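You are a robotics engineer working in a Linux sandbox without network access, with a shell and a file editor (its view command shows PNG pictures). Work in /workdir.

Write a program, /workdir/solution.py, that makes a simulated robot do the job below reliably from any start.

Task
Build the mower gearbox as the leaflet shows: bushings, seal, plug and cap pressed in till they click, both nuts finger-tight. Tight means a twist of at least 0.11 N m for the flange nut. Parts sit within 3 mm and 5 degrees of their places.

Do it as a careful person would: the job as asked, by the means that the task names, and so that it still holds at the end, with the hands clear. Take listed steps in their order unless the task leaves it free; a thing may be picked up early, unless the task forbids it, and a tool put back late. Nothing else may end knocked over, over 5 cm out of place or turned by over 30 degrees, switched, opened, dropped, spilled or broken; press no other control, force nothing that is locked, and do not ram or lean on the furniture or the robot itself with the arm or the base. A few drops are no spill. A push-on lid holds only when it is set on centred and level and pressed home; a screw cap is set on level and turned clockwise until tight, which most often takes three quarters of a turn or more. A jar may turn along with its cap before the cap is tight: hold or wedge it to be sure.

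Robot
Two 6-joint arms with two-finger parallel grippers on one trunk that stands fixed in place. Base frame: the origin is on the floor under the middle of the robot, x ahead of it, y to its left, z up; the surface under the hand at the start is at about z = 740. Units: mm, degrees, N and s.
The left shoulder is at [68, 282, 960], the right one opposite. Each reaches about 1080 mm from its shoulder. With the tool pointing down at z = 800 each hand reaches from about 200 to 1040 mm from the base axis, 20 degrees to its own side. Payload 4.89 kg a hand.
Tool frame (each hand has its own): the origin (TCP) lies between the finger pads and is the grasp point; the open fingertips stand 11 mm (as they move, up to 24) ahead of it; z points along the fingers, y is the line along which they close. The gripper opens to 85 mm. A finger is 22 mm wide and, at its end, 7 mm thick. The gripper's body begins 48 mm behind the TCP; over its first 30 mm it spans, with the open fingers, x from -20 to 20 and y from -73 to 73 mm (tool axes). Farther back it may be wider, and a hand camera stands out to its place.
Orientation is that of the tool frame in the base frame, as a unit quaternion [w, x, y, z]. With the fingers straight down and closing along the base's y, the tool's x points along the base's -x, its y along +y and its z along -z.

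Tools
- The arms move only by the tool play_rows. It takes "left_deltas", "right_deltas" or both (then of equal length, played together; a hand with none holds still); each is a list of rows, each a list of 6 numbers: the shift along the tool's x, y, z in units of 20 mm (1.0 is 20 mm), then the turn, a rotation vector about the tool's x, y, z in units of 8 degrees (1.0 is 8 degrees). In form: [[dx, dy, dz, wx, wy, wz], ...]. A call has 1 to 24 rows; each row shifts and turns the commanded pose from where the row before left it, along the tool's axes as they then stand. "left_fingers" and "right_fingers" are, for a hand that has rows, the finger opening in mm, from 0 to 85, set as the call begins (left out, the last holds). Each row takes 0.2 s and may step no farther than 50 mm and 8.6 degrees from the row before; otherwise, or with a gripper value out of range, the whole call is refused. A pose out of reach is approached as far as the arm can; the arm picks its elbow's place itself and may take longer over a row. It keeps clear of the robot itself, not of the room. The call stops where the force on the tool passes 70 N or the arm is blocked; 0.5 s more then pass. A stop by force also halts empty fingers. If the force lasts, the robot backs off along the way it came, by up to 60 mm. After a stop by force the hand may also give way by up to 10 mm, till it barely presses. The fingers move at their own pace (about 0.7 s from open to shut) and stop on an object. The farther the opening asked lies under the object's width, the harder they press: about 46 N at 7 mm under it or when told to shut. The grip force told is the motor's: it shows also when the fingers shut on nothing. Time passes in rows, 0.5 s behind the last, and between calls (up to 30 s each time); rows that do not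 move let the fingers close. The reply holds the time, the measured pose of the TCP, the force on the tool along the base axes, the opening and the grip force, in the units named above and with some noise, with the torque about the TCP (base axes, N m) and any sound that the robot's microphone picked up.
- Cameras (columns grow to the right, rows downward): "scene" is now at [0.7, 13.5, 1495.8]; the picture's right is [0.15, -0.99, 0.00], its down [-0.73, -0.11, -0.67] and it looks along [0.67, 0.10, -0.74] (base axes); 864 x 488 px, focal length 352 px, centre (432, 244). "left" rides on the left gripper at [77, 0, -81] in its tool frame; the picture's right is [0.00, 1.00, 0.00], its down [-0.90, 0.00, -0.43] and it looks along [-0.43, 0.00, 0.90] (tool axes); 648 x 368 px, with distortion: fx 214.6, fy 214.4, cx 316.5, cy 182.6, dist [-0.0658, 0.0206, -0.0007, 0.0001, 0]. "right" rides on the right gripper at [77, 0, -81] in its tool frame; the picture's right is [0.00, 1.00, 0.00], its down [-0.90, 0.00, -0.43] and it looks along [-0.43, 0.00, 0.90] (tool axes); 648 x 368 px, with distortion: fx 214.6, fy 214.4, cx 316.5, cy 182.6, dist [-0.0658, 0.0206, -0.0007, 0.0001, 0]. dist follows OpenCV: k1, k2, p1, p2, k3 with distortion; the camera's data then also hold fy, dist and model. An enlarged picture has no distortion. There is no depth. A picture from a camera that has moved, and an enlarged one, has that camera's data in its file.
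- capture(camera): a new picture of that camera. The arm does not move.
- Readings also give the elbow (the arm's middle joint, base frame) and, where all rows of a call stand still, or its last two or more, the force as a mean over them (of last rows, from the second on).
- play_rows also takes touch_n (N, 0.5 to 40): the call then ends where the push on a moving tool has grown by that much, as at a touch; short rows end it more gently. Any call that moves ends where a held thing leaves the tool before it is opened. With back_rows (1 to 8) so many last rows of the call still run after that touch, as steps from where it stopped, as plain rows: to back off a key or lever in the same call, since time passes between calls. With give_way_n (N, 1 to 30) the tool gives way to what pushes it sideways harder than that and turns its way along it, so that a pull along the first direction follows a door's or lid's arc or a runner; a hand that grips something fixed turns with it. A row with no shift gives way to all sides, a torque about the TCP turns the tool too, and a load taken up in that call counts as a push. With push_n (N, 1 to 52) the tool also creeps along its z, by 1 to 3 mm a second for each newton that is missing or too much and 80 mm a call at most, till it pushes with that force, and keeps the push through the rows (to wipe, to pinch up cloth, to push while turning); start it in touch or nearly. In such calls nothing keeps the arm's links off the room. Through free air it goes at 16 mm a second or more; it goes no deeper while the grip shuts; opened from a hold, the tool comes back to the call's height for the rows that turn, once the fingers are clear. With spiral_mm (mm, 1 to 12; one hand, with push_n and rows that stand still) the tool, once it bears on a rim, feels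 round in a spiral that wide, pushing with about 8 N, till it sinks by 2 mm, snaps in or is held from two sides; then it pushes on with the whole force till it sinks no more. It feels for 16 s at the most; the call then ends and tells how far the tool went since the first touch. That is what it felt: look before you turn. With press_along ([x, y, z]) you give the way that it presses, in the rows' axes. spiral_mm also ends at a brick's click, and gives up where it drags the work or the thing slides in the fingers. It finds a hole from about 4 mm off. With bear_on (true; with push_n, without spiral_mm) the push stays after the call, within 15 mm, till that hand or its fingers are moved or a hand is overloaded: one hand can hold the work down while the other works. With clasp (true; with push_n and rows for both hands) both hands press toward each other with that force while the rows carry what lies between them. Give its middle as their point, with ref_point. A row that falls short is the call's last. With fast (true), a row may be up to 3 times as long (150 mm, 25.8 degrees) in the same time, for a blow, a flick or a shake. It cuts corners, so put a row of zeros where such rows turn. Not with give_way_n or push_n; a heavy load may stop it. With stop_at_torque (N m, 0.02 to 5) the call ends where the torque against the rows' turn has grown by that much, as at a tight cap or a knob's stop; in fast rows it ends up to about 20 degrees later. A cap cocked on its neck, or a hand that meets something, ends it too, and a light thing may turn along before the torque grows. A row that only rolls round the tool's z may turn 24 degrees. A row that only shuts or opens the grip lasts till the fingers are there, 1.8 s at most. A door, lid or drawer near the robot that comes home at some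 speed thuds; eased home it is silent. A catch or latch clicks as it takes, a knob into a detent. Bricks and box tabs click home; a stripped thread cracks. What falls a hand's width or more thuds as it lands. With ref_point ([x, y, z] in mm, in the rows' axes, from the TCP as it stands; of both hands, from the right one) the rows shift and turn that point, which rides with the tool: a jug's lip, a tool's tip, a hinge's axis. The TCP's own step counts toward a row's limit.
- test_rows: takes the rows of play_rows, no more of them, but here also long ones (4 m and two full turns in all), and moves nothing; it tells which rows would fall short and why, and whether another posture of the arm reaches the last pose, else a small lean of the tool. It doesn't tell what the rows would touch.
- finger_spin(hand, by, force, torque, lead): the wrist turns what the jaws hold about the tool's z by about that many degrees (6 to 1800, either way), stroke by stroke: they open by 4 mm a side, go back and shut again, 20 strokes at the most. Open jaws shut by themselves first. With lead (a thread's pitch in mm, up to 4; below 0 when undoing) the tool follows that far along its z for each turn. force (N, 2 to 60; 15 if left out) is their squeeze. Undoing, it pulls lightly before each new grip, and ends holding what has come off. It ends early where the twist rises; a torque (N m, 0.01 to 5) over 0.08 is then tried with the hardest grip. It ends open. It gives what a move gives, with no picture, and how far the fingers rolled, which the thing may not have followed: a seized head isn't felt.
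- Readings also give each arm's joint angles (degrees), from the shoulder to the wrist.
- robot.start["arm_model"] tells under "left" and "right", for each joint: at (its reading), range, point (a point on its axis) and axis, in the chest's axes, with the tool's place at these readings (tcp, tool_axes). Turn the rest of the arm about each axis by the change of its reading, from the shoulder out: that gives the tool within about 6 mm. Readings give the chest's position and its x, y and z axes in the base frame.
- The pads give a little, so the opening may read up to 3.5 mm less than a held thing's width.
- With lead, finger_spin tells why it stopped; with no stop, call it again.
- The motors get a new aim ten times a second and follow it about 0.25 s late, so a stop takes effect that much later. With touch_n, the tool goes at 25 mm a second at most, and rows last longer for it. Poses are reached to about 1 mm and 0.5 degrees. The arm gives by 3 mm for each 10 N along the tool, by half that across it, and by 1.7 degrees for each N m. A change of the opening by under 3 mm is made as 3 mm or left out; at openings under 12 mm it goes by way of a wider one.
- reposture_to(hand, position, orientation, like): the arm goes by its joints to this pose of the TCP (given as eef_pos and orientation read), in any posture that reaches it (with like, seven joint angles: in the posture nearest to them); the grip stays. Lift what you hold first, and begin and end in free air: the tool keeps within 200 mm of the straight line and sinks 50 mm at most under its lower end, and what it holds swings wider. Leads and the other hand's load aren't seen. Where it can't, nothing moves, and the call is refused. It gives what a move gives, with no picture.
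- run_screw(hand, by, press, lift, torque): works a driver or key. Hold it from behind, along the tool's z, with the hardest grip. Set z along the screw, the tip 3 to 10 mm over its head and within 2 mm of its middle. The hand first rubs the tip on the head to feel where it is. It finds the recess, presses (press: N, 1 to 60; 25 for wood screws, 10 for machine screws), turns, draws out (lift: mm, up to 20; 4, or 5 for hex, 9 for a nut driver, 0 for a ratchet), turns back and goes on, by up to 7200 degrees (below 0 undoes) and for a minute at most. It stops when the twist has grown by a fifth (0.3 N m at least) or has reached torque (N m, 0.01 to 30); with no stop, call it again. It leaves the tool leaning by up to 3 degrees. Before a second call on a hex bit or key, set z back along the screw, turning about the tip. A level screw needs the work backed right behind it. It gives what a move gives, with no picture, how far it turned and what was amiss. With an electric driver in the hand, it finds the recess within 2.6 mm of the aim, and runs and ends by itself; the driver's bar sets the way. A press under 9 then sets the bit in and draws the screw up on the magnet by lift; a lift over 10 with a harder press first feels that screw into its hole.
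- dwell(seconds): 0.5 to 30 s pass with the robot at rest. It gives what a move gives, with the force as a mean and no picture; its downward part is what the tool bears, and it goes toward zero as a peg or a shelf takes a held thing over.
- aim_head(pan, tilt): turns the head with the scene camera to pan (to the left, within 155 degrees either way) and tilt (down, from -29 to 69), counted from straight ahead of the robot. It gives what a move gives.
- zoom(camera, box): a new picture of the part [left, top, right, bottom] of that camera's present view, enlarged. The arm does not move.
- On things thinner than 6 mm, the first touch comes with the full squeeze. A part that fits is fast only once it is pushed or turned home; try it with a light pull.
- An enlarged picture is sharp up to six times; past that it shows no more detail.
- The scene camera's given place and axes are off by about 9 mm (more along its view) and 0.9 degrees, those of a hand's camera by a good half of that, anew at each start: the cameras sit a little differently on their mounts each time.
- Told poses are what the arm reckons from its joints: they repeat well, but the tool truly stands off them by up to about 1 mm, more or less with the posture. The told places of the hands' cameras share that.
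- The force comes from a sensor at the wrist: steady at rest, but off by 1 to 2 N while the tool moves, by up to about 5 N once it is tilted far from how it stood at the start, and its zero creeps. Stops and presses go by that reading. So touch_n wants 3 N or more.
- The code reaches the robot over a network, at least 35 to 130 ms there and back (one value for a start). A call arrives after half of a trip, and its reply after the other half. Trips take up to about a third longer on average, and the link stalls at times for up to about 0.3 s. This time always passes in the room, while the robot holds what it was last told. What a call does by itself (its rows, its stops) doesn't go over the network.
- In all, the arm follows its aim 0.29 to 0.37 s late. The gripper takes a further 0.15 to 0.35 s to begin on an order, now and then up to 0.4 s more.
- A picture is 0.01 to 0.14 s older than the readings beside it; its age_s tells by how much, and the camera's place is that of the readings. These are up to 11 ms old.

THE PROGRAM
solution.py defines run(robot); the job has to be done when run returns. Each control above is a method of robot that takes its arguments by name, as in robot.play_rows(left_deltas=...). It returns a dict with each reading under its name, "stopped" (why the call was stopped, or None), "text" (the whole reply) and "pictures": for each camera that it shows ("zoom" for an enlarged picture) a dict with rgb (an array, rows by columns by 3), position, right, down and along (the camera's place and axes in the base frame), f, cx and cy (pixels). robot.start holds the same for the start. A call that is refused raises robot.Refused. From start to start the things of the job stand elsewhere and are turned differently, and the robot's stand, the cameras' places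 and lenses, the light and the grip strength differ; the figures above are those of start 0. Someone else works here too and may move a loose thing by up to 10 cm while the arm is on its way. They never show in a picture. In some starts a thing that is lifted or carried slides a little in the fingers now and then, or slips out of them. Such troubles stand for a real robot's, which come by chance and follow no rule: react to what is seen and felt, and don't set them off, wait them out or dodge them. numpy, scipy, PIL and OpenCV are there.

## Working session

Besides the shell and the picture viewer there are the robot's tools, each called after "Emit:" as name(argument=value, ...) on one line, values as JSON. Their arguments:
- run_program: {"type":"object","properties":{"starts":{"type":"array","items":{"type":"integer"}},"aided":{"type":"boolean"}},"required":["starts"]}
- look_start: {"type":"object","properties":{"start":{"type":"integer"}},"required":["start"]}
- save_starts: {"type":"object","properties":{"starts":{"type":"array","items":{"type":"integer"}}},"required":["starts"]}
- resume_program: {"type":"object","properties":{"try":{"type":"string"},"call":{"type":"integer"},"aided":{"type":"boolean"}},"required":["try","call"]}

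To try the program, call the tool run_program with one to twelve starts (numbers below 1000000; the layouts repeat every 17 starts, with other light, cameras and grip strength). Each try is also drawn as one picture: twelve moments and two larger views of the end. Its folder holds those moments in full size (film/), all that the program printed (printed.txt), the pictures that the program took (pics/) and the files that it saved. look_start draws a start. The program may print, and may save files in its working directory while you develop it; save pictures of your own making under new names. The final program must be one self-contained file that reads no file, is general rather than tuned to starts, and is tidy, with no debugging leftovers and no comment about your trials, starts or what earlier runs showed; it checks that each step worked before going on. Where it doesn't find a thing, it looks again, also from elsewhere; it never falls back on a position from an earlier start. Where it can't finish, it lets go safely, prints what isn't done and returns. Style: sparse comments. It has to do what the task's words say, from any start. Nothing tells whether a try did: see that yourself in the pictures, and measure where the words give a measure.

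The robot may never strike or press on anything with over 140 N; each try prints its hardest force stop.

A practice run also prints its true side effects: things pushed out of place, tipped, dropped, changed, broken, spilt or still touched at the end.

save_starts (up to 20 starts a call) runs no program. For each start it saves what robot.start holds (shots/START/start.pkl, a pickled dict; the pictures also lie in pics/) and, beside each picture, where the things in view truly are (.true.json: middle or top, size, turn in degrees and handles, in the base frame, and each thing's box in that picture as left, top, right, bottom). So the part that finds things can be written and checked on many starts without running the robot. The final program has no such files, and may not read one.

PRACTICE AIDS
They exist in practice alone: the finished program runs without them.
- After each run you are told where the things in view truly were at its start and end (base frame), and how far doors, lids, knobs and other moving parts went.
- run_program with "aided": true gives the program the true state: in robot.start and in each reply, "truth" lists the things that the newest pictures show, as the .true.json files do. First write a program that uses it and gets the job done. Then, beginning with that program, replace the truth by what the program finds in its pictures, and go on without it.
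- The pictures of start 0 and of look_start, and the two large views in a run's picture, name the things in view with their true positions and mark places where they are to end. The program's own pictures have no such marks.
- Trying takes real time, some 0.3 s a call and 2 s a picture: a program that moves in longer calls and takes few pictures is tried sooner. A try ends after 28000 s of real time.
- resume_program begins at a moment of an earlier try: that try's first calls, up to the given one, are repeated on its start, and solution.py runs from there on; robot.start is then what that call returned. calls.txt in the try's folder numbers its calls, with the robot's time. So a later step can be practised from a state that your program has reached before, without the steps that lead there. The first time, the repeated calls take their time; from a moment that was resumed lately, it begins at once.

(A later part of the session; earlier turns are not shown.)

```bash
cd /workdir/dev; wc -l src/*.py; cat src/10_geometry.py src/20_shapes.py
```

```text
   76 src/10_geometry.py
  225 src/20_shapes.py
  305 src/30_vision.py
  193 src/40_hand.py
  142 src/50_bench.py
  436 src/60_worker.py
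  296 src/70_job.py
 1673 total
"""Builds the mower gearbox in the order of its leaflet.

Every part has an edge model that is found and fitted in the pictures of the hand cameras.
Poses are 4 x 4 matrices in mm; a part's origin is the middle of its foot, its z points up.
"""
from collections import namedtuple
from contextlib import suppress
from itertools import product

import cv2
import numpy as np
from numpy.linalg import inv, norm
from scipy.optimize import least_squares
from scipy.spatial.transform import Rotation


class Trouble(Exception):
    """A step did not work out."""


# ---------------------------------------------------------------- poses

def move(x=0.0, y=0.0, z=0.0):
    T = np.eye(4)
    T[:3, 3] = x, y, z
    return T


def turn(x=0.0, y=0.0, z=0.0):
    T = np.eye(4)
    T[:3, :3] = Rotation.from_rotvec([x, y, z], degrees=True).as_matrix()
    return T


def above(T, height):
    return move(z=height) @ T


def screw(v):
    return move(*v[:3]) @ turn(*v[3:])


def gap(A, B):
    """Shift and turn that lead from A to B, in the axes of A."""
    D = inv(A) @ B
    return np.r_[D[:3, 3], Rotation.from_matrix(D[:3, :3]).as_rotvec(degrees=True)]


def apply(T, points):
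    return np.asarray(points, float) @ T[:3, :3].T + T[:3, 3]


def wrap(angle, period=360.0):
    return (angle + period / 2) % period - period / 2


def heading(T):
    q = Rotation.from_matrix(T[:3, :3]).as_quat()
    return wrap(2 * np.degrees(np.arctan2(q[2], q[3])))


def bearing(v):
    return np.degrees(np.arctan2(v[1], v[0]))


def lean(T):
    return np.degrees(np.arccos(np.clip(T[2, 2], -1, 1)))


DOWN = turn(y=180)


def tool(point, yaw, pitch=0.0):
    """Fingers down; at yaw 0 the camera is on the robot's side and a negative pitch points away from it."""
    return move(*point) @ turn(z=yaw) @ DOWN @ turn(y=pitch)


# ---------------------------------------------------------------- shapes

def ring(r, z, x=0.0, y=0.0):
    a = np.linspace(0, 2 * np.pi, int(np.clip(5 * r, 20, 72)), endpoint=False)
    return np.c_[x + r * np.cos(a), y + r * np.sin(a), 0 * a + z, -np.sin(a), np.cos(a), 0 * a]


def line(a, b, pitch=2.0):
    a, d = np.array(a, float), np.subtract(b, a)
    n = max(1, round(norm(d) / pitch))
    return np.c_[a + np.outer(np.arange(n) + 0.5, d / n), np.tile(d / norm(d), (n, 1))]


def outline(plan, z, pitch=1.3):
    return np.vstack([line([*a, z], [*b, z], pitch) for a, b in zip(plan, np.roll(plan, -1, 0))])


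def hexagon(flats):
    a = np.radians(np.arange(0, 360, 60))
    return np.c_[np.cos(a), np.sin(a)] * flats / np.sqrt(3)


def teeth(count, z):
    """Gear outline of module 2 with a tooth on the x axis."""
    flank = [(count - 2.6, 1.18 + count / 38), (count, 1.42), (count + 1.65, 0.6)]
    tooth = np.array([(r, -w) for r, w in flank] + flank[::-1])
    return outline(np.vstack([tooth @ turn(z=-k * 360 / count)[:2, :2] for k in range(count)]), z, 2.5)


def rod(r, z0, z1, bore=0.0, x=0.0, y=0.0):
    return x, y, r, z0, z1, bore


def box(x0, x1, y0, y1, z0, z1):
    return min(x0, x1), min(y0, y1), z0, max(x0, x1), max(y0, y1), z1


def corners(b):
    return np.stack(np.meshgrid(*np.reshape(b, (2, 3)).T), -1).reshape(-1, 3)


class Shape:
    """Level edges, upright ribs, rods that show their sides, and fill and boxes that only hide and hinder."""

    def __init__(self, name, edges, rods=(), fill=(), boxes=(), period=0.0, ribs=()):
        self.name, self.period, self.ribs = name, period, ribs
        self.edges = np.vstack([np.zeros((0, 6)), *edges])
        self.rods = np.reshape(rods, (-1, 6)).astype(float)
        self.tubes = np.reshape([*rods, *fill], (-1, 6)).astype(float)
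        self.boxes = np.reshape(boxes, (-1, 6)).astype(float)
        skin = [ring(r, z, x, y) for x, y, r, z0, z1, _ in self.tubes for z in np.linspace(z0, z1, 2 + int(z1 - z0) // 8)]
        for x0, y0, z0, x1, y1, z1 in self.boxes:
            plan = [(x0, y0), (x1, y0), (x1, y1), (x0, y1)]
            skin += [outline(plan, z, 3.0) for z in np.linspace(z0, z1, 2 + int(z1 - z0) // 8)]
        self.skin = np.vstack([self.edges, *skin])[:, :3]
        self.height = self.skin[:, 2].max()
        self.radius = norm(self.skin[:, :2], axis=1).max()

    def sides(self, eye):
        ribs = list(self.ribs)
        for x, y, r, z0, z1, _ in self.rods:
            d = eye[:2] - (x, y)
            if norm(d) > 1.5 * r and z1 - z0 > 3:
                angles = np.arctan2(d[1], d[0]) + np.array([1, -1]) * np.arccos(r / norm(d))
                ribs += [(x + r * np.cos(a), y + r * np.sin(a), z0 + 0.5, z1 - 0.5, 1.2) for a in angles]
        return [line((x, y, z0), (x, y, z1), pitch * norm(eye - (x, y, z1)) / norm(eye[:2] - (x, y)))
                for x, y, z0, z1, pitch in ribs]

    def solids(self):
        """The corner points of each convex piece."""
        tubes = [np.vstack([ring(r, z0, x, y), ring(r, z1, x, y)])[:, :3] for x, y, r, z0, z1, _ in self.tubes]
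        return tubes + [corners(b) for b in self.boxes]

    def hides(self, points, eye, margin):
        """Whether the solids, grown by the margin, lie between the points and the eye."""
        p, d = points[:, None], (eye - points)[:, None] + 1e-9
        near, far = (self.boxes[:, :3] - margin - p) / d, (self.boxes[:, 3:] + margin - p) / d
        depth = np.minimum(np.maximum(near, far).min(2), 1) - np.maximum(np.minimum(near, far).max(2), 0)
        off, flat = p[..., :2] - self.tubes[:, :2], (d[..., :2] ** 2).sum(2)
        middle = -(off * d[..., :2]).sum(2) / flat

        def half(r):
            return np.sqrt(np.maximum(middle ** 2 - ((off ** 2).sum(2) - np.maximum(r, 0) ** 2) / flat, 0))

        outer, inner = half(self.tubes[:, 2] + margin), half(self.tubes[:, 5] - margin * (self.tubes[:, 5] > 0))
        low, high = ((self.tubes[:, k] + s * margin - p[..., 2]) / d[..., 2] for k, s in ((3, -1), (4, 1)))
        a = np.maximum(np.maximum(np.minimum(low, high), middle - outer), 0)
        b = np.minimum(np.minimum(np.maximum(low, high), middle + outer), 1)
        through = b - a - np.maximum(np.minimum(b, middle + inner) - np.maximum(a, middle - inner), 0)
        return (np.hstack([depth, through]) * norm(d, axis=2) > 0.2).any(1)


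BORES = (-45.0, -7.0, 31.0)
STUDS = ((-78.0, 28.0), (78.0, -28.0))
DOWEL_HOLES = ((78.0, 28.0), (-78.0, -28.0))


def ear(x, y, z):
    s = np.sign(x)
    return [line((s * 87.5, y - 5, z), (s * 87.5, y + 5, z), 1.3),
            *(line((x - 5, y + k, z), (x + 5, y + k, z), 1.3) for k in (-10, 10))]


def case_shape():
    edges, boxes = [ring(8.9, 12, x) for x in BORES], []
    for s in (1, -1):
        edges += [line((-60, s * 38, 24), (60, s * 38, 24), 3), line((s * 69, -14, 24), (s * 69, 14, 24)),
                  line((-58, s * 32.85, 24), (58, s * 32.85, 24), 3), line((s * 63.85, -28, 24), (s * 63.85, 28, 24))]
        boxes += [box(-69, 69, s * 32.85, s * 38, 0, 24), box(s * 63.85, s * 69, -38, 38, 0, 24)]
    for x, y in STUDS + DOWEL_HOLES:
        edges += [*ear(x, y, 24), ring(3, 71, x, y) if x * y < 0 else ring(6.05, 24, x, y)]
        boxes.append(box(x - 9.5, x + 9.5, y - 10, y + 10, 0, 24))
    return Shape("case", edges, [rod(3.75, 26, 54, 0, *p) for p in STUDS],
                 [rod(4, 54, 70, 0, *p) for p in STUDS], boxes, 360)


def cover_shape():
    edges = [ring(r, z, x) for x in BORES for r, z in ((11.5, 45), (5.8, 45))]
    boxes = [box(-69, 69, -38, 38, 0, 33)]
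    for s in (1, -1):
        edges += [line((-60, s * 38, 33), (60, s * 38, 33), 3), line((s * 69, -14, 33), (s * 69, 14, 33))]
    for x, y in STUDS + DOWEL_HOLES:
        top = 33 if x * y < 0 else 22
        edges += ear(x, y, top) + [ring(4.45, 33, x, y)] * (top == 33)
        boxes.append(box(x - 9.5, x + 9.5, y - 10, y + 10, 0, top))
    return Shape("cover", edges, [rod(12.4, 33, 44.1, 5.3, x) for x in BORES], (), boxes, 360)


CASE, COVER = case_shape(), cover_shape()
RACK_HOLES = ((25, 0), (25, 60), (25, -58), (-28, 60), (-28, 5))
RACK = Shape("rack", [outline([(50, 90), (-50, 90), (-50, -90), (50, -90)], 18, 4), *(ring(5.9, 18, *p) for p in RACK_HOLES)],
             boxes=[box(-50, 50, -90, 90, 0, 18)], period=360)
BUSHING = Shape("bushing", [ring(10.8, 11.5), ring(11, 7.7), ring(6.25, 11.7), ring(5.25, 10.6)],
                [rod(11, 7.7, 11.3, 5.25), rod(7.6, 1, 7.7, 5.25)])
INPUT = Shape("input shaft",
              [teeth(12, 23.2), ring(7.5, 46.2), ring(5, 65.5), outline(hexagon(7.95), 80.3), ring(3, 90.4), ring(2.1, 91.3)],
              [rod(7.5, 23.2, 46.2), rod(5, 46.8, 65.5), rod(3, 81.5, 90.4), rod(5, 1.2, 12.5)],
              [rod(12, 13, 23.2), rod(4.1, 65.5, 80.3)], period=60, ribs=[(*p, 67, 78.5, 0.4) for p in hexagon(8)])
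IDLER = Shape("idler shaft", [ring(3.8, 55), ring(4.95, 53.75), ring(4.95, 1.25)], [rod(4.95, 1.25, 53.75)])
CLUSTER = Shape("cluster gear", [teeth(26, 10), teeth(12, 32), ring(5.9, 32)],
                fill=[rod(26, 0, 10, 5.3), rod(12.5, 10, 32, 5.9)], period=180)
OUTPUT = Shape("output gear", [teeth(26, 34.9), ring(9.4, 46), ring(8.6, 46.8), ring(4.96, 86.2), ring(3.6, 87.7)],
               [rod(9.4, 34.9, 46), rod(4.96, 46.8, 86.2), rod(5, 1.2, 12.5)],
               [rod(26, 25, 34.9), rod(9.4, 12.5, 25)], period=360 / 26)
DOWEL = Shape("dowel pin", [ring(3.7, 21.2), ring(5, 19.8), ring(5, 1.3)], [rod(5, 1.3, 19.8)])
NUT = Shape("flange nut", [outline(hexagon(13.7), 11.9), ring(4.5, 12), ring(8.8, 1.6), ring(8.8, 0.3)],
            fill=[rod(6.9, 1.8, 12, 4.4), rod(8.75, 0, 1.8, 4.4)], period=60)
PLUG = Shape("vent plug", [ring(6.5, 17.8), ring(8, 16.3), ring(8, 8)], [rod(8, 8, 16.3), rod(5.1, 1, 8)])
SEAL = Shape("oil seal", [ring(11.4, 8), ring(12.1, 7.1), ring(12.1, 0.6), ring(6.3, 8), ring(5.3, 7)],
             [rod(12.1, 0.6, 7.1, 5.3)])
PULLEY = Shape("pulley", [ring(23.9, 15), ring(23.9, 1), outline(hexagon(10.6), 15), outline(hexagon(8.5), 13.8)],
               fill=[rod(23.9, 13.5, 15, 6), rod(23.9, 0, 1.5, 4.3), rod(16, 1.5, 13.5, 4.9)], period=60)
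CAP = Shape("push cap", [ring(7, 12.3), ring(9, 10.3), ring(9, 0.3)], [rod(9, 0.3, 10.3)])

# Count; a ring on a top face (radius, height); that face's tint (red, yellow, lightness).
KIT = {
    BUSHING: (3, 8.6, 11.7, (0.38, 0.62, -0.3)),
    INPUT: (1, 8.8, 23.2, (0.03, 0.03, -0.2)),
    IDLER: (1, 2, 55, (0.04, 0.0, -0.85)),
    CLUSTER: (1, 19, 10, (0.2, 0.75, -0.1)),
    OUTPUT: (1, 17, 34.9, (0.02, 0.0, -0.45)),
    DOWEL: (2, 2, 21.2, (0.08, 0.07, 0.05)),
    NUT: (2, 5.6, 12, (0.22, 0.68, -0.1)),
    PLUG: (1, 4, 17.8, (0.02, 0.05, 0.35)),
    SEAL: (1, 8.8, 8, (0.74, 0.22, -0.5)),
    PULLEY: (1, 16, 15, (0.02, 0.0, -0.7)),
    CAP: (1, 4.5, 12.3, (-0.38, -0.45, -0.4)),
}


def fingertip(opening):
    """How far the fingertips stand ahead of the TCP."""
    return np.interp(opening, [0, 12, 20, 30, 40, 55, 70, 85], [23.4, 24, 24, 23.4, 22.6, 20.2, 16.2, 11])


def gripper_boxes(opening):
    y, tip = opening / 2, fingertip(opening)
    boxes = [box(-21, 21, -75, 75, -100, -48), box(-56, 40, -40, 40, -240, -80), box(40, 101, -17, 17, -125, -80)]
    for s in (1, -1):
        boxes += [box(-11, 11, s * y, s * (y + 7.5), tip - 38, tip),
                  box(-11, 11, s * y, s * (y + 14), tip - 42, tip - 6),
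                  box(-20, 20, s * min(y + 5, 24), s * (y + 33), -48, tip - 39),
                  box(-20, 20, s * min(y + 5, 14), s * min(y + 44, 75), -48, min(tip - 52, -34))]
    return np.array(boxes)


def clearance(T, opening, cloud):
    """The least distance between the gripper at this pose and a cloud of points, 30 mm at the most."""
    points = apply(inv(T), cloud)
    points = points[(np.abs(points[:, :2]) < 130).all(1) & (points[:, 2] < 54)][:, None]
    boxes = gripper_boxes(opening)
    out = np.maximum(boxes[:, :3] - points, points - boxes[:, 3:])
    return float((norm(np.maximum(out, 0), axis=2) + np.minimum(out.max(2), 0)).min(initial=30.0))


class Thing:
    def __init__(self, shape, T):
        self.shape, self.T = shape, T

    @property
    def place(self):
        return self.T[:3, 3]

    @property
    def middle(self):
        return apply(self.T, [0, 0, self.shape.height / 2])

    def skin(self):
        return apply(self.T, self.shape.skin)

    def hides(self, points, eye, margin):
        back = inv(self.T)
        return self.shape.hides(apply(back, points), apply(back, eye), margin)

    def edges(self, eye, others=()):
        """Points and directions of the edges that the eye sees."""
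        local = np.vstack([self.shape.edges, *self.shape.sides(apply(inv(self.T), eye))])
        points, along = apply(self.T, local[:, :3]), local[:, 3:] @ self.T[:3, :3].T
        seen = ~self.hides(points, eye, -0.15)
        for other in others:
            if other is not self and seen.any():
                seen[seen] = ~other.hides(points[seen], eye, 0.6)
        return points[seen], along[seen]
```

```bash
cd /workdir/dev; cat src/30_vision.py
```

```text
# ---------------------------------------------------------------- vision

BENCH = 740.0
CAMERA_SLACK = (4, 4, 8, 0.6, 0.6, 0.6)


def edge_field(image, faint):
    """Edge direction as a doubled angle; its length nears 1 on edges that are stronger than faint."""
    gx, gy = (cv2.Sobel(image, cv2.CV_32F, k, 1 - k, scale=1 / 8) for k in (1, 0))
    xx, yy, xy = (cv2.transform(a * b, np.ones((1, 3))) for a, b in ((gx, gx), (gy, gy), (gx, gy)))
    return cv2.divide(cv2.merge([xx - yy, 2 * xy]), cv2.merge([xx + yy + faint ** 2] * 2))


def doubled(normals):
    return np.stack([normals[..., 0] ** 2 - normals[..., 1] ** 2, 2 * normals[..., 0] * normals[..., 1]], -1)


def sample(image, uv):
    grid = np.float32(uv).reshape(-1, uv.shape[-2], 2)
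    out = cv2.remap(image, grid, None, cv2.INTER_LINEAR, borderMode=cv2.BORDER_REPLICATE)
    return out.reshape(*uv.shape[:-1], -1)


def told_pose(picture):
    T = move(*picture["position"])
    T[:3, :3] = Rotation.from_matrix(np.c_[picture["right"], picture["down"], picture["along"]]).as_matrix()
    return T


class Camera:
    """What has been learnt about a camera: its pose in its told pose, and the tints of grey and of the bench."""

    def __init__(self):
        self.reset()

    def reset(self):
        self.fix, self.grey, self.wood, self.bench = np.eye(4), np.zeros(2), np.zeros(2), BENCH


class View:
    """An enlarged picture; blockers are the things that rode in front of the camera."""

    def __init__(self, picture, camera, blockers=()):
        self.rgb, self.told, self.camera, self.blockers = picture["rgb"], told_pose(picture), camera, list(blockers)
        self.K = np.array([[picture["f"], 0, picture["cx"]], [0, picture["f"], picture["cy"]], [0, 0, 1]])
        self.image = cv2.GaussianBlur(np.log(np.float32(self.rgb) + 12), (0, 0), 0.9)
        self.field = edge_field(self.image, 0.02)
        self.light = np.median(self.image[::8, ::8, 1])

    @property
    def T(self):
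        return self.told @ self.camera.fix

    @property
    def eye(self):
        return self.T[:3, 3]

    def project(self, points):
        q = apply(inv(self.T), points) @ self.K.T
        return q[..., :2] / np.maximum(q[..., 2:], 1.0)

    def shows(self, uv):
        return ((uv > 3) & (uv < np.array(self.rgb.shape[1::-1]) - 4)).all(-1)

    def uncovered(self, things=()):
        """A mask of the picture without the blockers and these things."""
        mask = np.ones(self.rgb.shape[:2], "u1")
        for thing in [*self.blockers, *things]:
            for solid in thing.shape.solids():
                q = apply(inv(self.T) @ thing.T, solid) @ self.K.T
                if q[:, 2].min() > 5:
                    cv2.fillConvexPoly(mask, cv2.convexHull(np.int32(q[:, :2] / q[:, 2:])), 0)
        return cv2.erode(mask, np.ones((5, 5)))

    def trace(self, thing, others=()):
        """The visible edge points, their pixels and their normals in the picture."""
        points, along = thing.edges(self.eye, [*self.blockers, *others])
        uv = self.project(points)
        t = self.project(points + 0.1 * along) - uv
        normals = np.c_[t[:, 1], -t[:, 0]] / (norm(t, axis=1)[:, None] + 1e-9)
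        keep = self.shows(uv)
        return points[keep], uv[keep], normals[keep]

    def support(self, thing, others=()):
        """From 0 where the picture has nothing to do with the thing to 1 where it shows all its edges."""
        _, uv, normals = self.trace(thing, others)
        if len(uv) < 12:
            return 0.0
        return float((sample(self.field, uv) * doubled(normals)).sum(1).mean())

    def seek(self, uv, normals, span):
        """Distance along each normal to the likeliest edge, and that edge's strength."""
        t = np.arange(-span - 1, span + 1.01, 0.5)
        spots, beside = uv[:, None] + t[:, None] * normals[:, None], normals[:, None, ::-1] * (1, -1)
        profile = sum(sample(self.image, spots + k * beside) for k in (-1.5, 0, 1.5)) / 3
        slope, t = norm(profile[:, 2:] - profile[:, :-2], axis=2), t[2:-2]
        a, b, c = slope[:, :-2], slope[:, 1:-1], slope[:, 2:]
        merit = ((b >= a) & (b >= c)) * np.minimum(b, 0.06) * np.exp(-(t / span) ** 2)
        k = np.arange(len(uv)), merit.argmax(1)
        shift = t[k[1]] + 0.25 * (a[k] - c[k]) / np.minimum(a[k] - 2 * b[k] + c[k], -1e-6)
        return shift, b[k] * (merit[k] > 0)

    def tint(self, points):
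        """Redness, yellowness and lightness at these points, counted from the castings' grey."""
        r, g, b = np.moveaxis(sample(self.image, self.project(points)), -1, 0)
        return np.stack([r - g - self.camera.grey[0], g - b - self.camera.grey[1], g - self.light], -1)


def fit(thing, views, slack, spans=(1.0, 0.6, 0.4, 0.3), others=(), frame=np.eye(4), with_camera=False):
    """Moves the thing onto its edges and returns its support.

    slack: how far it may be off (mm and degrees) in the frame, which is given in its own axes;
    spans: the search distances in mm. With with_camera the camera's correction is fitted too.
    """
    start, fix = thing.T @ frame, views[0].camera.fix
    weight = 1 / np.r_[slack, CAMERA_SLACK if with_camera else []]
    for span in spans:
        rows, shifts, trust, scales = [], [], [], []
        for view in views:
            points, uv, normals = view.trace(thing, others)
            if len(uv) < 8:
                continue
            T = view.T
            q = apply(inv(T), points)
            scale = view.K[0, 0] / q[:, 2]
            reach = max(span * np.median(scale), 2.0)
            shift, strength = view.seek(uv, normals, reach)
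            pull = np.c_[normals, -(normals * q[:, :2]).sum(1) / q[:, 2]] * scale[:, None] @ T[:3, :3].T
            rows.append(np.hstack([
                sign * np.c_[pull @ F[:3, :3], np.radians(np.cross(points - F[:3, 3], pull)) @ F[:3, :3]]
                for sign, F in [(1, thing.T @ frame), (-1, T)][:1 + with_camera]]))
            shifts.append(shift)
            trust.append(np.minimum(strength / 0.04, 1) ** 2 * (strength > 0.008))
            scales.append(np.full(len(uv), max(reach / 4, 0.5)))
        if not rows:
            return 0.0
        A, b, trust, scales = np.vstack(rows), *map(np.concatenate, (shifts, trust, scales))
        drift = np.r_[gap(start, thing.T @ frame), gap(np.eye(4), fix) if with_camera else []]
        step = np.zeros(len(weight))
        for ease in (3, 1.5, 1, 1):
            w = 0.3 * trust / (1 + ((b - A @ step) / (ease * scales)) ** 2)
            step = np.linalg.solve(A.T * w @ A + np.diag(weight ** 2), A.T * w @ b - weight ** 2 * drift)
        thing.T = thing.T @ frame @ screw(step[:6]) @ inv(frame)
        if with_camera:
            fix[:] = fix @ screw(step[6:])
    return float(np.mean([view.support(thing, others) for view in views]))


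def fit_best(thing, view, groups, slack, spans, others=(), frame=np.eye(4)):
    """Fits the thing from the likeliest pose of each group and keeps the best fit; returns its support."""
    tries = [max((Thing(thing.shape, T) for T in poses), key=lambda t: view.support(t, others)) for poses in groups]
    supports = [fit(t, [view], slack, spans, others, frame) for t in tries]
    thing.T = tries[int(np.argmax(supports))].T
    return max(supports)


def phases(thing):
    """Groups of poses that turn a toothed or six-sided thing about its axis."""
    period = thing.shape.period % 360
    angles = np.arange(-period / 2, period / 2, 40 / thing.shape.radius) if period else [0]
    return [[thing.T @ turn(z=a) for a in part] for part in np.array_split(angles, 4 if period else 1)]


class TopView:
    """The edges of some views, laid on level planes of a patch of the bench; res is in mm a pixel."""

    def __init__(self, views, low, high, res, bench):
        self.low, self.res, self.bench = np.array(low, float), res, bench
        self.size = tuple(int(n) for n in np.subtract(high, low) / res)
        self.sheets, self.levels = [self.flatten(view) for view in views], {}
        self.grid = tuple(cv2.getOptimalDFTSize(n + int(40 / res)) for n in self.size[::-1])

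    def flatten(self, view):
        h, w = view.rgb.shape[:2]
        eye, T = view.eye, view.T
        rays = np.array([[0, 0, 1], [w, 0, 1], [0, h, 1], [w, h, 1]]) @ (T[:3, :3] @ inv(view.K)).T
        spread = eye[:2] + rays[:, :2] * (eye[2] - self.bench) / np.maximum(-rays[:, 2:], 0.3)
        low = np.maximum(spread.min(0), self.low - 80)
        size = np.maximum((np.minimum(spread.max(0), self.low + np.array(self.size) * self.res + 80) - low) / self.res, 8)
        size = int(size[0]), int(size[1])
        H = view.K @ inv(T)[:3] @ np.array([[self.res, 0, low[0]], [0, self.res, low[1]], [0, 0, self.bench], [0, 0, 1]])
        shrink = self.res * view.K[0, 0] / (eye[2] - self.bench)
        image = cv2.GaussianBlur(view.image, (0, 0), 0.5 * shrink) if shrink > 1.3 else view.image
        image = cv2.warpPerspective(image, H, size, flags=cv2.INTER_LINEAR | cv2.WARP_INVERSE_MAP,
                                    borderMode=cv2.BORDER_REPLICATE)
        valid = cv2.warpPerspective(view.uncovered(), H, size, flags=cv2.INTER_NEAREST | cv2.WARP_INVERSE_MAP)
        valid = np.float32(cv2.erode(valid, np.ones((5, 5))))
        field = edge_field(image, 0.035)
        field -= cv2.blur(field, (13, 13)) * 0.7
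        return np.dstack([field * valid[..., None], valid]), low, eye

    def level(self, z):
        """The spectrum of the edges at this height over the bench."""
        if z not in self.levels:
            total = 0
            for sheet, low, eye in self.sheets:
                k = (eye[2] - self.bench) / (eye[2] - self.bench - z)
                M = np.c_[k * np.eye(2), (eye[:2] + k * (self.low - eye[:2]) - low) / self.res]
                total = total + cv2.warpAffine(sheet, M, self.size, flags=cv2.INTER_LINEAR | cv2.WARP_INVERSE_MAP)
            field = np.zeros((*self.grid, 2), "f4")
            field[:self.size[1], :self.size[0]] = total[..., :2] / np.maximum(total[..., 2:], 1)
            self.levels[z] = cv2.dft(field)
        return self.levels[z]

    def heat(self, points, along):
        """How well these edges, given about a point of the bench, match at each place."""
        flat = norm(along[:, :2], axis=1) > 0.7
        points, along = points[flat], along[flat, :2] / norm(along[flat, :2], axis=1)[:, None]
        total, left = np.zeros((*self.grid, 2), "f4"), np.ones(len(points), bool)
        while left.any():
            layer = left & (points[:, 2] > points[left, 2].max() - 3 * self.res)
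            left &= ~layer
            if layer.sum() < 0.08 * len(points):
                continue
            xy, votes = points[layer, :2] / self.res, -doubled(along[layer])
            kernel, cell, part = np.zeros_like(total), np.int32(np.floor(xy)), xy % 1
            for i, j in np.ndindex(2, 2):
                share = np.abs(1 - i - part[:, 0]) * np.abs(1 - j - part[:, 1])
                np.add.at(kernel, (cell[:, 1] + j, cell[:, 0] + i), votes * share[:, None])
            level = self.level(round(points[layer, 2].mean() / self.res) * self.res)
            total += cv2.mulSpectrums(level, cv2.dft(kernel), 0, conjB=True)
        return cv2.idft(total, flags=cv2.DFT_SCALE)[:self.size[1], :self.size[0], 0] / max(len(points), 1)

    def find(self, shape, stances, count=1, eye=(0, 0, 2000)):
        """The best matches as (score, thing); a stance is a pose about a point of the bench."""
        self.levels.clear()
        best, which = np.full(self.size[::-1], -1, "f4"), np.zeros(self.size[::-1], int)
        for k, stance in enumerate(stances):
            heat = self.heat(*Thing(shape, stance).edges(np.array(eye, float)))
            which[heat > best] = k
            best = np.maximum(best, heat)
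        found = []
        for _ in range(count):
            j, i = np.unravel_index(best.argmax(), best.shape)
            spot = move(*(self.low + self.res * np.array([i, j])), self.bench)
            found.append((float(best[j, i]), Thing(shape, spot @ stances[which[j, i]])))
            cv2.circle(best, (int(i), int(j)), int(min(shape.radius + 4, 40) / self.res), -1, -1)
        return found


STANDING = (2, 2, 0.2, 0.005, 0.005, 3)


def spot(thing, view, reach, others=(), slack=STANDING, swing=180):
    """Finds a thing that stands up to reach mm and swing degrees off where it was thought to be."""
    shape, place = thing.shape, thing.place
    res, half = np.clip(shape.radius / 50, 0.3, 1.4), shape.radius + reach
    swing = min(swing, shape.period / 2, 15 if shape is CLUSTER else 180)
    step = np.degrees(2.2 * res / shape.radius)
    stances = [move(*-place) @ thing.T @ turn(z=a) for a in np.arange(-swing, swing + 0.01, step)]
    top = TopView([view], place[:2] - half, place[:2] + half, res, place[2])
    thing.T = top.find(shape, stances, 1, view.eye - place)[0][1].T
    spans = res * np.array([2.5, 2, 1.2, 0.8, 0.6])
    fit(thing, [view], slack, spans[:3], others)
    return fit_best(thing, view, phases(thing), slack, spans, others)


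def fit_ends(thing, view, slack=STANDING):
    """Decides which way round a bare casting or the rack stands."""
    return fit_best(thing, view, [[thing.T], [thing.T @ turn(z=180)]], slack, (2, 1.5, 1, 0.8))


def calibrate(thing, views):
    """Corrects the camera's place on its hand from views of the case or cover; returns the support."""
    fix, marks = views[0].camera.fix, [(x, y, 28) for x in (-60, 60) for y in (-30, 30)]
    seen, start = [], thing.T
    for view in views:
        own = Thing(thing.shape, start)
        spot(own, view, 25, slack=(3, 3, 5, 0.3, 0.3, 3), swing=5)
        seen.append(view.project(apply(own.T, marks)))

    def misfit(x):
        fix[:], thing.T = screw(x[:6]), start @ move(*x[6:9]) @ turn(z=x[9])
        pixels = [view.project(apply(thing.T, marks)) for view in views]
        return np.r_[np.ravel(np.subtract(pixels, seen)), x[:6] / CAMERA_SLACK]

    misfit(least_squares(misfit, np.zeros(10), loss="soft_l1").x)
    fit_ends(thing, views[2], (1, 1, 1, 0.005, 0.005, 1))
    support = fit(thing, views, (3, 3, 3, 0.005, 0.005, 2), (1.5, 1.2, 1, 0.8, 0.6), with_camera=True)
    face = apply(thing.T, [(x, y, 12 if thing.shape is CASE else 33) for x in range(-50, 51, 10) for y in (-17, 17)])
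    camera = views[0].camera
    camera.grey = camera.grey + np.median(np.vstack([view.tint(face) for view in views]), axis=0)[:2]
    camera.bench = thing.place[2]
    return support


def off_colour(thing, views):
    """How much the thing's top differs from the colour of its kind; under 1 is usual."""
    _, r, z, tint = KIT[thing.shape]
    seen = [np.median(view.tint(apply(thing.T, ring(r, z)[:, :3])), axis=0) for view in views]
    return np.mean(norm(np.subtract(seen, tint) / (0.2, 0.25, 0.7), axis=1))


def bare(views, points, things=()):
    """Which points of the bench show bare wood in at least one view, and which are seen past the things."""
    wood, seen = np.zeros(points.shape[:-1], bool), np.zeros(points.shape[:-1], bool)
    for view in views:
        uv = view.project(points)
        inside = view.shows(uv) & (sample(view.uncovered(things), uv)[..., 0] > 0)
        tint, (a, b) = view.tint(points), view.camera.wood
        along, across = tint @ (a, b, 0) / (a * a + b * b), tint @ (b, -a, 0) / np.hypot(a, b)
        wood |= inside & (along > 0.55) & (along < 1.9) & (np.abs(across) < 0.065) & (np.abs(tint[..., 2]) < 0.85)
        seen |= inside
    return wood, seen
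```

```bash
cd /workdir/dev; cat src/40_hand.py src/50_bench.py
```

```text
# ---------------------------------------------------------------- arms

STILL = [0.0] * 6
STIFFNESS = 2.5
SPAN = 880.0


class Rig:
    """The robot and its latest readings."""

    def __init__(self, robot):
        self.robot, self.reply, self.clicked = robot, robot.start, False
        self.hands = [Hand(self, "left", 1), Hand(self, "right", -1)]

    def call(self, control, **arguments):
        try:
            reply = getattr(self.robot, control)(**arguments)
        except self.robot.Refused as refusal:
            self.reply = self.robot.dwell(seconds=0.5)
            raise Trouble(f"{control} was refused: {refusal}")
        self.clicked |= any(row.startswith("heard") and ("snap" in row or "click" in row) for row in reply["text"].splitlines())
        if "left_eef_pos" in reply:
            self.reply = reply
            for hand in self.hands:
                if hand.load:
                    hand.load.T = hand.pose @ hand.hold
        return reply

    def play(self, rows, fingers=None, **options):
        """Plays the rows of one or both hands; tells why they were stopped, if they were."""
        count = max(map(len, rows.values()))
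        for first in range(0, count, 24):
            arguments = dict(options)
            for hand, own in rows.items():
                arguments[f"{hand.name}_deltas"] = (own + [STILL] * (count - len(own)))[first:first + 24]
                if fingers is not None:
                    arguments[f"{hand.name}_fingers"] = float(np.clip(fingers, 0, 85))
            stopped = self.call("play_rows", **arguments)["stopped"]
            if stopped:
                return stopped
        return None

    def go(self, paths, fingers=None):
        """Moves hands through free air; a path is a list of poses, each perhaps with its mm a row."""
        stopped = self.play({hand: hand.rows([*path, None]) for hand, path in paths.items()}, fingers)
        astray = [hand.name for hand in paths if hand.settle() > 12]
        if stopped or astray:
            raise Trouble(f"a move ended early: {stopped or astray}")


class Hand:
    def __init__(self, rig, name, side):
        self.rig, self.name, self.side = rig, name, side
        start = rig.robot.start
        self.lens = start["pictures"][name]
        self.mount = inv(self.pose) @ told_pose(self.lens)
        self.shoulder = np.add(start["chest position"], start["arm_model"][name]["point"][0])
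        self.aim, self.camera = self.pose, Camera()
        self.load, self.hold, self.grasp, self.width, self.misses = None, None, None, 0.0, 0
        self.seeming, self.clarity = None, 0.0

    def read(self, key):
        return self.rig.reply[f"{self.name}_{key}"]

    @property
    def pose(self):
        T = move(*self.read("eef_pos"))
        T[:3, :3] = Rotation.from_quat(np.roll(self.read("orientation"), -1)).as_matrix()
        return T

    @property
    def opening(self):
        return self.read("gripper_width")

    def plane(self, T):
        """The direction in which the arm stretches out to reach this pose, and its wrist's place."""
        wrist = apply(T, [0, 0, -242]) - self.shoulder
        return bearing(wrist) + self.side * np.degrees(np.arcsin(127 / max(norm(wrist[:2]), 128))), wrist

    def roll(self, T):
        return wrap(heading(T @ DOWN) - self.plane(T)[0])

    def stretch(self, T):
        """The distance that upper arm and forearm, 817 mm together, have to span."""
        angle, wrist = self.plane(T)
        across = turn(z=angle)[:3, 1]
        link = np.cross(T[:3, 2], across)
        joint = wrist - 100 * link / norm(link)
        return norm(joint - across * (joint @ across)) if norm(link) > 0.45 else 1000.0

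    def reaches(self, T, spare=0.0):
        return 250 < self.stretch(T) < 797 - spare and abs(self.roll(T)) < 163

    def spans(self, points, spare=0.0):
        """Whether the hand can work straight down at these points of the bench."""
        return norm(points[..., :2] - self.shoulder[:2], axis=-1) < SPAN - spare

    def between(self, start, goal, step=45.0):
        """Poses that lead to the goal; the wrist turns the way that avoids its stop."""
        yaws = [self.roll(T) + self.plane(T)[0] for T in (start, goal)]
        tilts = [gap(turn(z=yaw) @ DOWN, T)[3:] for yaw, T in zip(yaws, (start, goal))]
        shift, swing = goal[:3, 3] - start[:3, 3], np.hypot(yaws[1] - yaws[0], norm(tilts[1] - tilts[0]))
        count = int(max(1, np.ceil(norm(shift) / step), np.ceil(swing / min(7.6, step))))
        for t in np.arange(1, count + 1) / count:
            T = tool(start[:3, 3] + t * shift, yaws[0] + t * (yaws[1] - yaws[0]))
            T = T @ turn(*(tilts[0] + t * (tilts[1] - tilts[0])))
            yield move(*turn(z=self.plane(T)[0])[:3, 0] * -np.clip(self.stretch(T) - 802, 0, 60)) @ T

    def rows(self, path):
        """Rows from the present aim along a path; None in it is a pause."""
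        rows = []
        for leg in path:
            if leg is None:
                rows.append(STILL)
                continue
            for T in self.between(self.aim, *(leg if isinstance(leg, tuple) else [leg])):
                for left in range(int(norm(T[:3, 3] - self.aim[:3, 3]) / 49) + 1, 0, -1):
                    row = gap(self.aim, T) / left
                    rows.append((row / [20, 20, 20, 8, 8, 8]).tolist())
                    self.aim = self.aim @ screw(row)
        return rows

    def settle(self):
        """Brings the reckoned aim nearer to the measured pose and tells how far they were apart."""
        off = gap(self.aim, self.pose)
        self.aim = self.aim @ screw(off * np.repeat([1 if norm(off[:3]) > 1 else 0.35, 1 if norm(off[3:]) > 0.5 else 0.35], 3))
        return norm(off[:3]) + norm(off[3:])

    def go(self, *path, fingers=None):
        self.rig.go({self: path}, fingers)

    def blockers(self):
        fingers = Thing(Shape("fingers", [], boxes=gripper_boxes(self.opening + 1.2)[3:]), self.pose)
        return [fingers, self.load] if self.load else [fingers]

    def lowest(self, T):
        """The height of the lowest point of the hand and its load at this pose."""
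        points = [corners(b) for opening in (20, 85) for b in gripper_boxes(opening)]
        if self.load:
            points.append(apply(self.hold, self.load.shape.skin))
        return apply(T, np.vstack(points))[:, 2].min()

    def grip(self, opening):
        if self.rig.play({self: [STILL] * 2}, opening):
            self.rig.play({self: [STILL] * 2})
        self.settle()

    def lower(self, goal, force, beyond=6.0, step=3.0):
        """Goes down to beyond the goal unless pushed back that hard; returns the height left over the goal."""
        stopped = self.rig.play({self: self.rows([(above(goal, -beyond), step), None, None])}, touch_n=force)
        left = self.pose[2, 3] - goal[2, 3]
        if stopped:
            self.aim = above(goal, left)
        note("lower", left, gap(goal, self.pose))
        return left

    def press(self, force, count=12, **options):
        """Pushes straight down with this force."""
        if lean(self.aim @ DOWN) > 2:
            options["press_along"] = (-self.aim[2, :3]).tolist()
        self.rig.play({self: [STILL] * count}, push_n=force, **options)
        self.aim = above(self.pose, 0 if "spiral_mm" in options else -self.read("ft_force")[2] / STIFFNESS)

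    def lookouts(self, point, yaw, distance, pitch=0.0, slant=0.0):
        """Poses whose camera sees the point from that far, slant degrees off the fingers' direction.

        Each leans a little more toward the shoulder than the one before.
        """
        ray = turn(y=-slant)[:3, 2] * distance
        T = tool((0, 0, 0), yaw, pitch) @ move(*-(self.mount @ self.camera.fix)[:3, 3] - ray)
        axis = turn(z=bearing(point - self.shoulder))[:3, 1]
        return filter(self.reaches, (move(*point) @ turn(*-tilt * axis) @ T for tilt in range(0, 50, 4)))

    def zoom(self, box):
        picture = self.rig.call("zoom", camera=self.name, box=[float(b) for b in box])["pictures"]["zoom"]
        view = View(picture, self.camera, self.blockers())
        # The camera's told place and the tool's differ by a little; the tool's is the one that counts.
        view.told[:3, 3] = self.pose[:3, 3] - view.told[:3, :3] @ inv(self.mount)[:3, 3]
        return view

    def snap(self, points, margin=4.0):
        """An enlarged picture of these points and a margin (mm) round them."""
        q = apply(inv(self.pose @ self.mount @ self.camera.fix), np.reshape(points, (-1, 3)))
        lens, xy = self.lens, q[:, :2] / np.maximum(q[:, 2:], 20)
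        r2 = np.minimum((xy ** 2).sum(1, keepdims=True), 3)
        uv = lens["f"] * xy * (1 + lens["dist"][0] * r2 + lens["dist"][1] * r2 ** 2) + (lens["cx"], lens["cy"])
        size = np.array(lens["rgb"].shape[1::-1])
        need = np.ptp(uv, axis=0) + 2 * margin * lens["f"] / np.median(q[:, 2])
        half = size / 2 * np.clip((need / size).max(), 1 / 6, 1)
        middle = np.clip((uv.min(0) + uv.max(0)) / 2, half, size - half)
        return self.zoom([*middle - half, *middle + half])



# ---------------------------------------------------------------- the bench

LOW, HIGH = np.array([330.0, -620.0]), np.array([1190.0, 760.0])
CELL = 4.0
USUAL = {INPUT: 0.55, OUTPUT: 0.65, CLUSTER: 0.68, DOWEL: 0.68}
ROUGH = (3, 3, 6, 0.3, 0.3, 3)


def stances(shape, z=0.0):
    period = {INPUT: 30, CLUSTER: 360 / 26}.get(shape, shape.period)
    count = 90 if period == 360 else 4 if period else 1
    return [move(z=z) @ turn(z=a) for a in np.linspace(0, period, count, endpoint=False)]


def showing(views, thing):
    ends = apply(thing.T, [(0, 0, 0), (0, 0, min(thing.shape.height, 56))])
    return [view for view in views if view.shows(view.project(ends)).all()]


def make_out(top, views, shape, z=0.0):
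    """The places where a large thing may stand as (support, thing), the likeliest first."""
    found = []
    for score, guess in top.find(shape, stances(shape, z), 5):
        own = [view for view in views if view.shows(view.project(guess.middle))]
        for view in sorted(own, key=lambda view: -len(view.trace(guess)[0]))[:2]:
            thing = Thing(shape, guess.T)
            spot(thing, view, 20, slack=ROUGH, swing=4)
            support = fit_ends(thing, view, ROUGH)
            thing.T = move(*thing.place[:2], guess.place[2]) @ turn(z=heading(thing.T))
            found.append((score + support, support, thing))
    return [hit[1:] for hit in sorted(found, key=lambda hit: -hit[0])]


def gone(thing, views, others):
    """Whether the views would show the thing if it were still there, and do not."""
    own = [view for view in showing(views, thing) if len(view.trace(thing, others)[0]) > 0.5 * len(thing.edges(view.eye)[0])]
    supports = [fit(Thing(thing.shape, thing.T), [view], STANDING, (2.5, 1.5, 1.2, 1), others) for view in own]
    wood, seen = bare(own, thing.place + ring(thing.shape.radius / 3, 0)[:, :3])
    return bool(own) and max(supports) < 0.55 * USUAL.get(thing.shape, 0.85) and wood.sum() > 0.6 * seen.sum()


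def overlap(a, b):
    """Whether two things would stand in each other."""
    small, large = sorted((a, b), key=lambda thing: thing.shape.radius)
    if norm(a.middle[:2] - b.middle[:2]) > large.shape.radius + large.shape.height:
        return False
    hull = cv2.convexHull(np.float32(large.skin()[:, :2]))
    return cv2.pointPolygonTest(hull, tuple(map(float, small.middle[:2])), True) > -0.6 * small.shape.radius


def paint(grid, points, margin, value, low=LOW):
    """Sets the cells that lie under the points' hull, grown by the margin."""
    hull = cv2.convexHull(np.int32((points[:, 1::-1] - low[::-1]) / CELL + 0.5))
    cv2.fillConvexPoly(grid, hull, value)
    cv2.polylines(grid, [hull], True, value, max(1, round(2 * margin / CELL)))
    return grid


class Bench:
    """What stands where, as far as the cameras have seen."""

    def __init__(self):
        self.loose, self.wrong, self.rack = [], [], None
        self.cells = np.dstack(np.meshgrid(*(np.arange(a, b, CELL) for a, b in zip(LOW, HIGH)), [BENCH], indexing="ij"))
        self.covered, self.wood, self.sure = np.zeros((3, *self.cells.shape[:2]), "u1")
        self.strangers = np.zeros((0, 3))

    def learn_wood(self, views):
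        tints = [view.tint(self.cells)[view.shows(view.project(self.cells))] for view in views]
        views[0].camera.wood = np.median(np.vstack(tints), axis=0)[:2]

    def chart(self, views, known):
        """Maps what else covers the wood, and takes it to be the taller the wider it is."""
        wood, seen = bare(views, self.cells, known)
        self.wood[seen], self.covered[seen] = wood[seen], ~wood[seen]
        for thing in known:
            paint(self.covered, thing.skin(), 6 + thing.shape.height / 5, 0)
        taken = cv2.medianBlur(self.covered, 3) & (np.cumsum(self.wood, axis=0) > 12)
        depth = CELL * cv2.distanceTransform(taken, cv2.DIST_L2, 3)
        count = np.cumsum(taken, axis=0)
        run = CELL * (count - np.maximum.accumulate(count * (1 - taken), axis=0))
        large = cv2.dilate(np.uint8(depth > 45), np.ones((31, 31))) > 0
        height = np.minimum(12 + 2.2 * np.where(large, run, depth), 270) * (depth > CELL)
        sparse = np.indices(height.shape).sum(0) % 3 == 0
        self.strangers = np.vstack([self.cells[(height > z) & (sparse | (depth < 12))] + (0, 0, z + 10)
                                    for z in range(10, 270, 20)])

    def free_places(self, thing, known, margin):
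        """Where on the bench the thing could stand, turned as it is, with this much room all round."""
        free = self.sure.copy()
        free[cv2.medianBlur(self.covered, 3) > 0] = 0
        for other in known:
            paint(free, other.skin(), 2, 0)
        size = int((thing.shape.radius + margin) / CELL) + 1
        stamp = paint(np.zeros((2 * size + 1,) * 2, "u1"), thing.skin(), margin, 1, thing.place[:2] - size * CELL)
        return self.cells[::3, ::3][cv2.erode(free, stamp, borderValue=0)[::3, ::3] > 0]

    def foot(self, camera, place):
        """The height at which a thing stands there: a hole of the rack takes it 6 mm over the bench."""
        holes = apply(self.rack.T, [(x, y, 0) for x, y in RACK_HOLES])
        return camera.bench + 6 * (norm(holes[:, :2] - place[:2], axis=1).min() < 6)

    def on_wood(self, thing, views):
        """The share of bare wood round a thing."""
        if overlap(thing, self.rack):
            return float(thing.place[2] > self.rack.place[2] + 3)
        wood, seen = bare(views, thing.place + ring(thing.shape.radius + 7, 0)[:, :3])
        return wood.sum() / max(seen.sum(), 1)

    def suspects(self, views, shapes, low, high, known):
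        """Things of these shapes that the views of one camera may show, each with its merit."""
        camera, out = views[0].camera, []
        top = TopView(views, low, high, 1.0, camera.bench)
        for shape in shapes:
            found = top.find(shape, stances(shape), 25)
            if shape in (INPUT, IDLER, OUTPUT, DOWEL):
                found += [hit for hit in top.find(shape, stances(shape, 6), 25) if overlap(hit[1], self.rack)]
            for _, thing in found:
                own = showing(views, thing)
                if not own or abs(thing.place[2] - self.foot(camera, thing.place)) > 1:
                    continue
                doubt = 0.3 * max(off_colour(thing, own) - 0.7, 0) + max(0.85 - self.on_wood(thing, own), 0)
                if doubt > 0.5 or any(overlap(thing, other) for other in known):
                    continue
                racked = thing.place[2] > camera.bench + 3
                fits = [Thing(shape, thing.T) for _ in own]
                support = np.mean([fit(t, [view], (1, 1, 0.7, 0.005, 0.005, 5), (1.5, 1.2, 1)) for t, view in zip(fits, own)])
                doubt += 0.1 * max(np.ptp([t.place[:2] for t in fits], axis=0).max() - 1, 0)
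                doubt += {IDLER: 0.3 * (not racked), DOWEL: 0.4 * racked}.get(shape, 0)
                doubt += 0.25 * sum(other.shape is shape and overlap(thing, other) for other in self.wrong)
                out.append((support / USUAL.get(shape, 0.85) - doubt, thing))
        return out

    def admit(self, suspects, wanted):
        """Takes the likeliest suspects as the wanted things."""
        wanted = list(wanted)
        for merit, thing in sorted(suspects, key=lambda hit: -hit[0] + 0.4 * (hit[1].shape is DOWEL)):
            if merit > 0.55 and thing.shape in wanted and not any(overlap(thing, other) for other in self.loose):
                wanted.remove(thing.shape)
                self.loose.append(thing)
```

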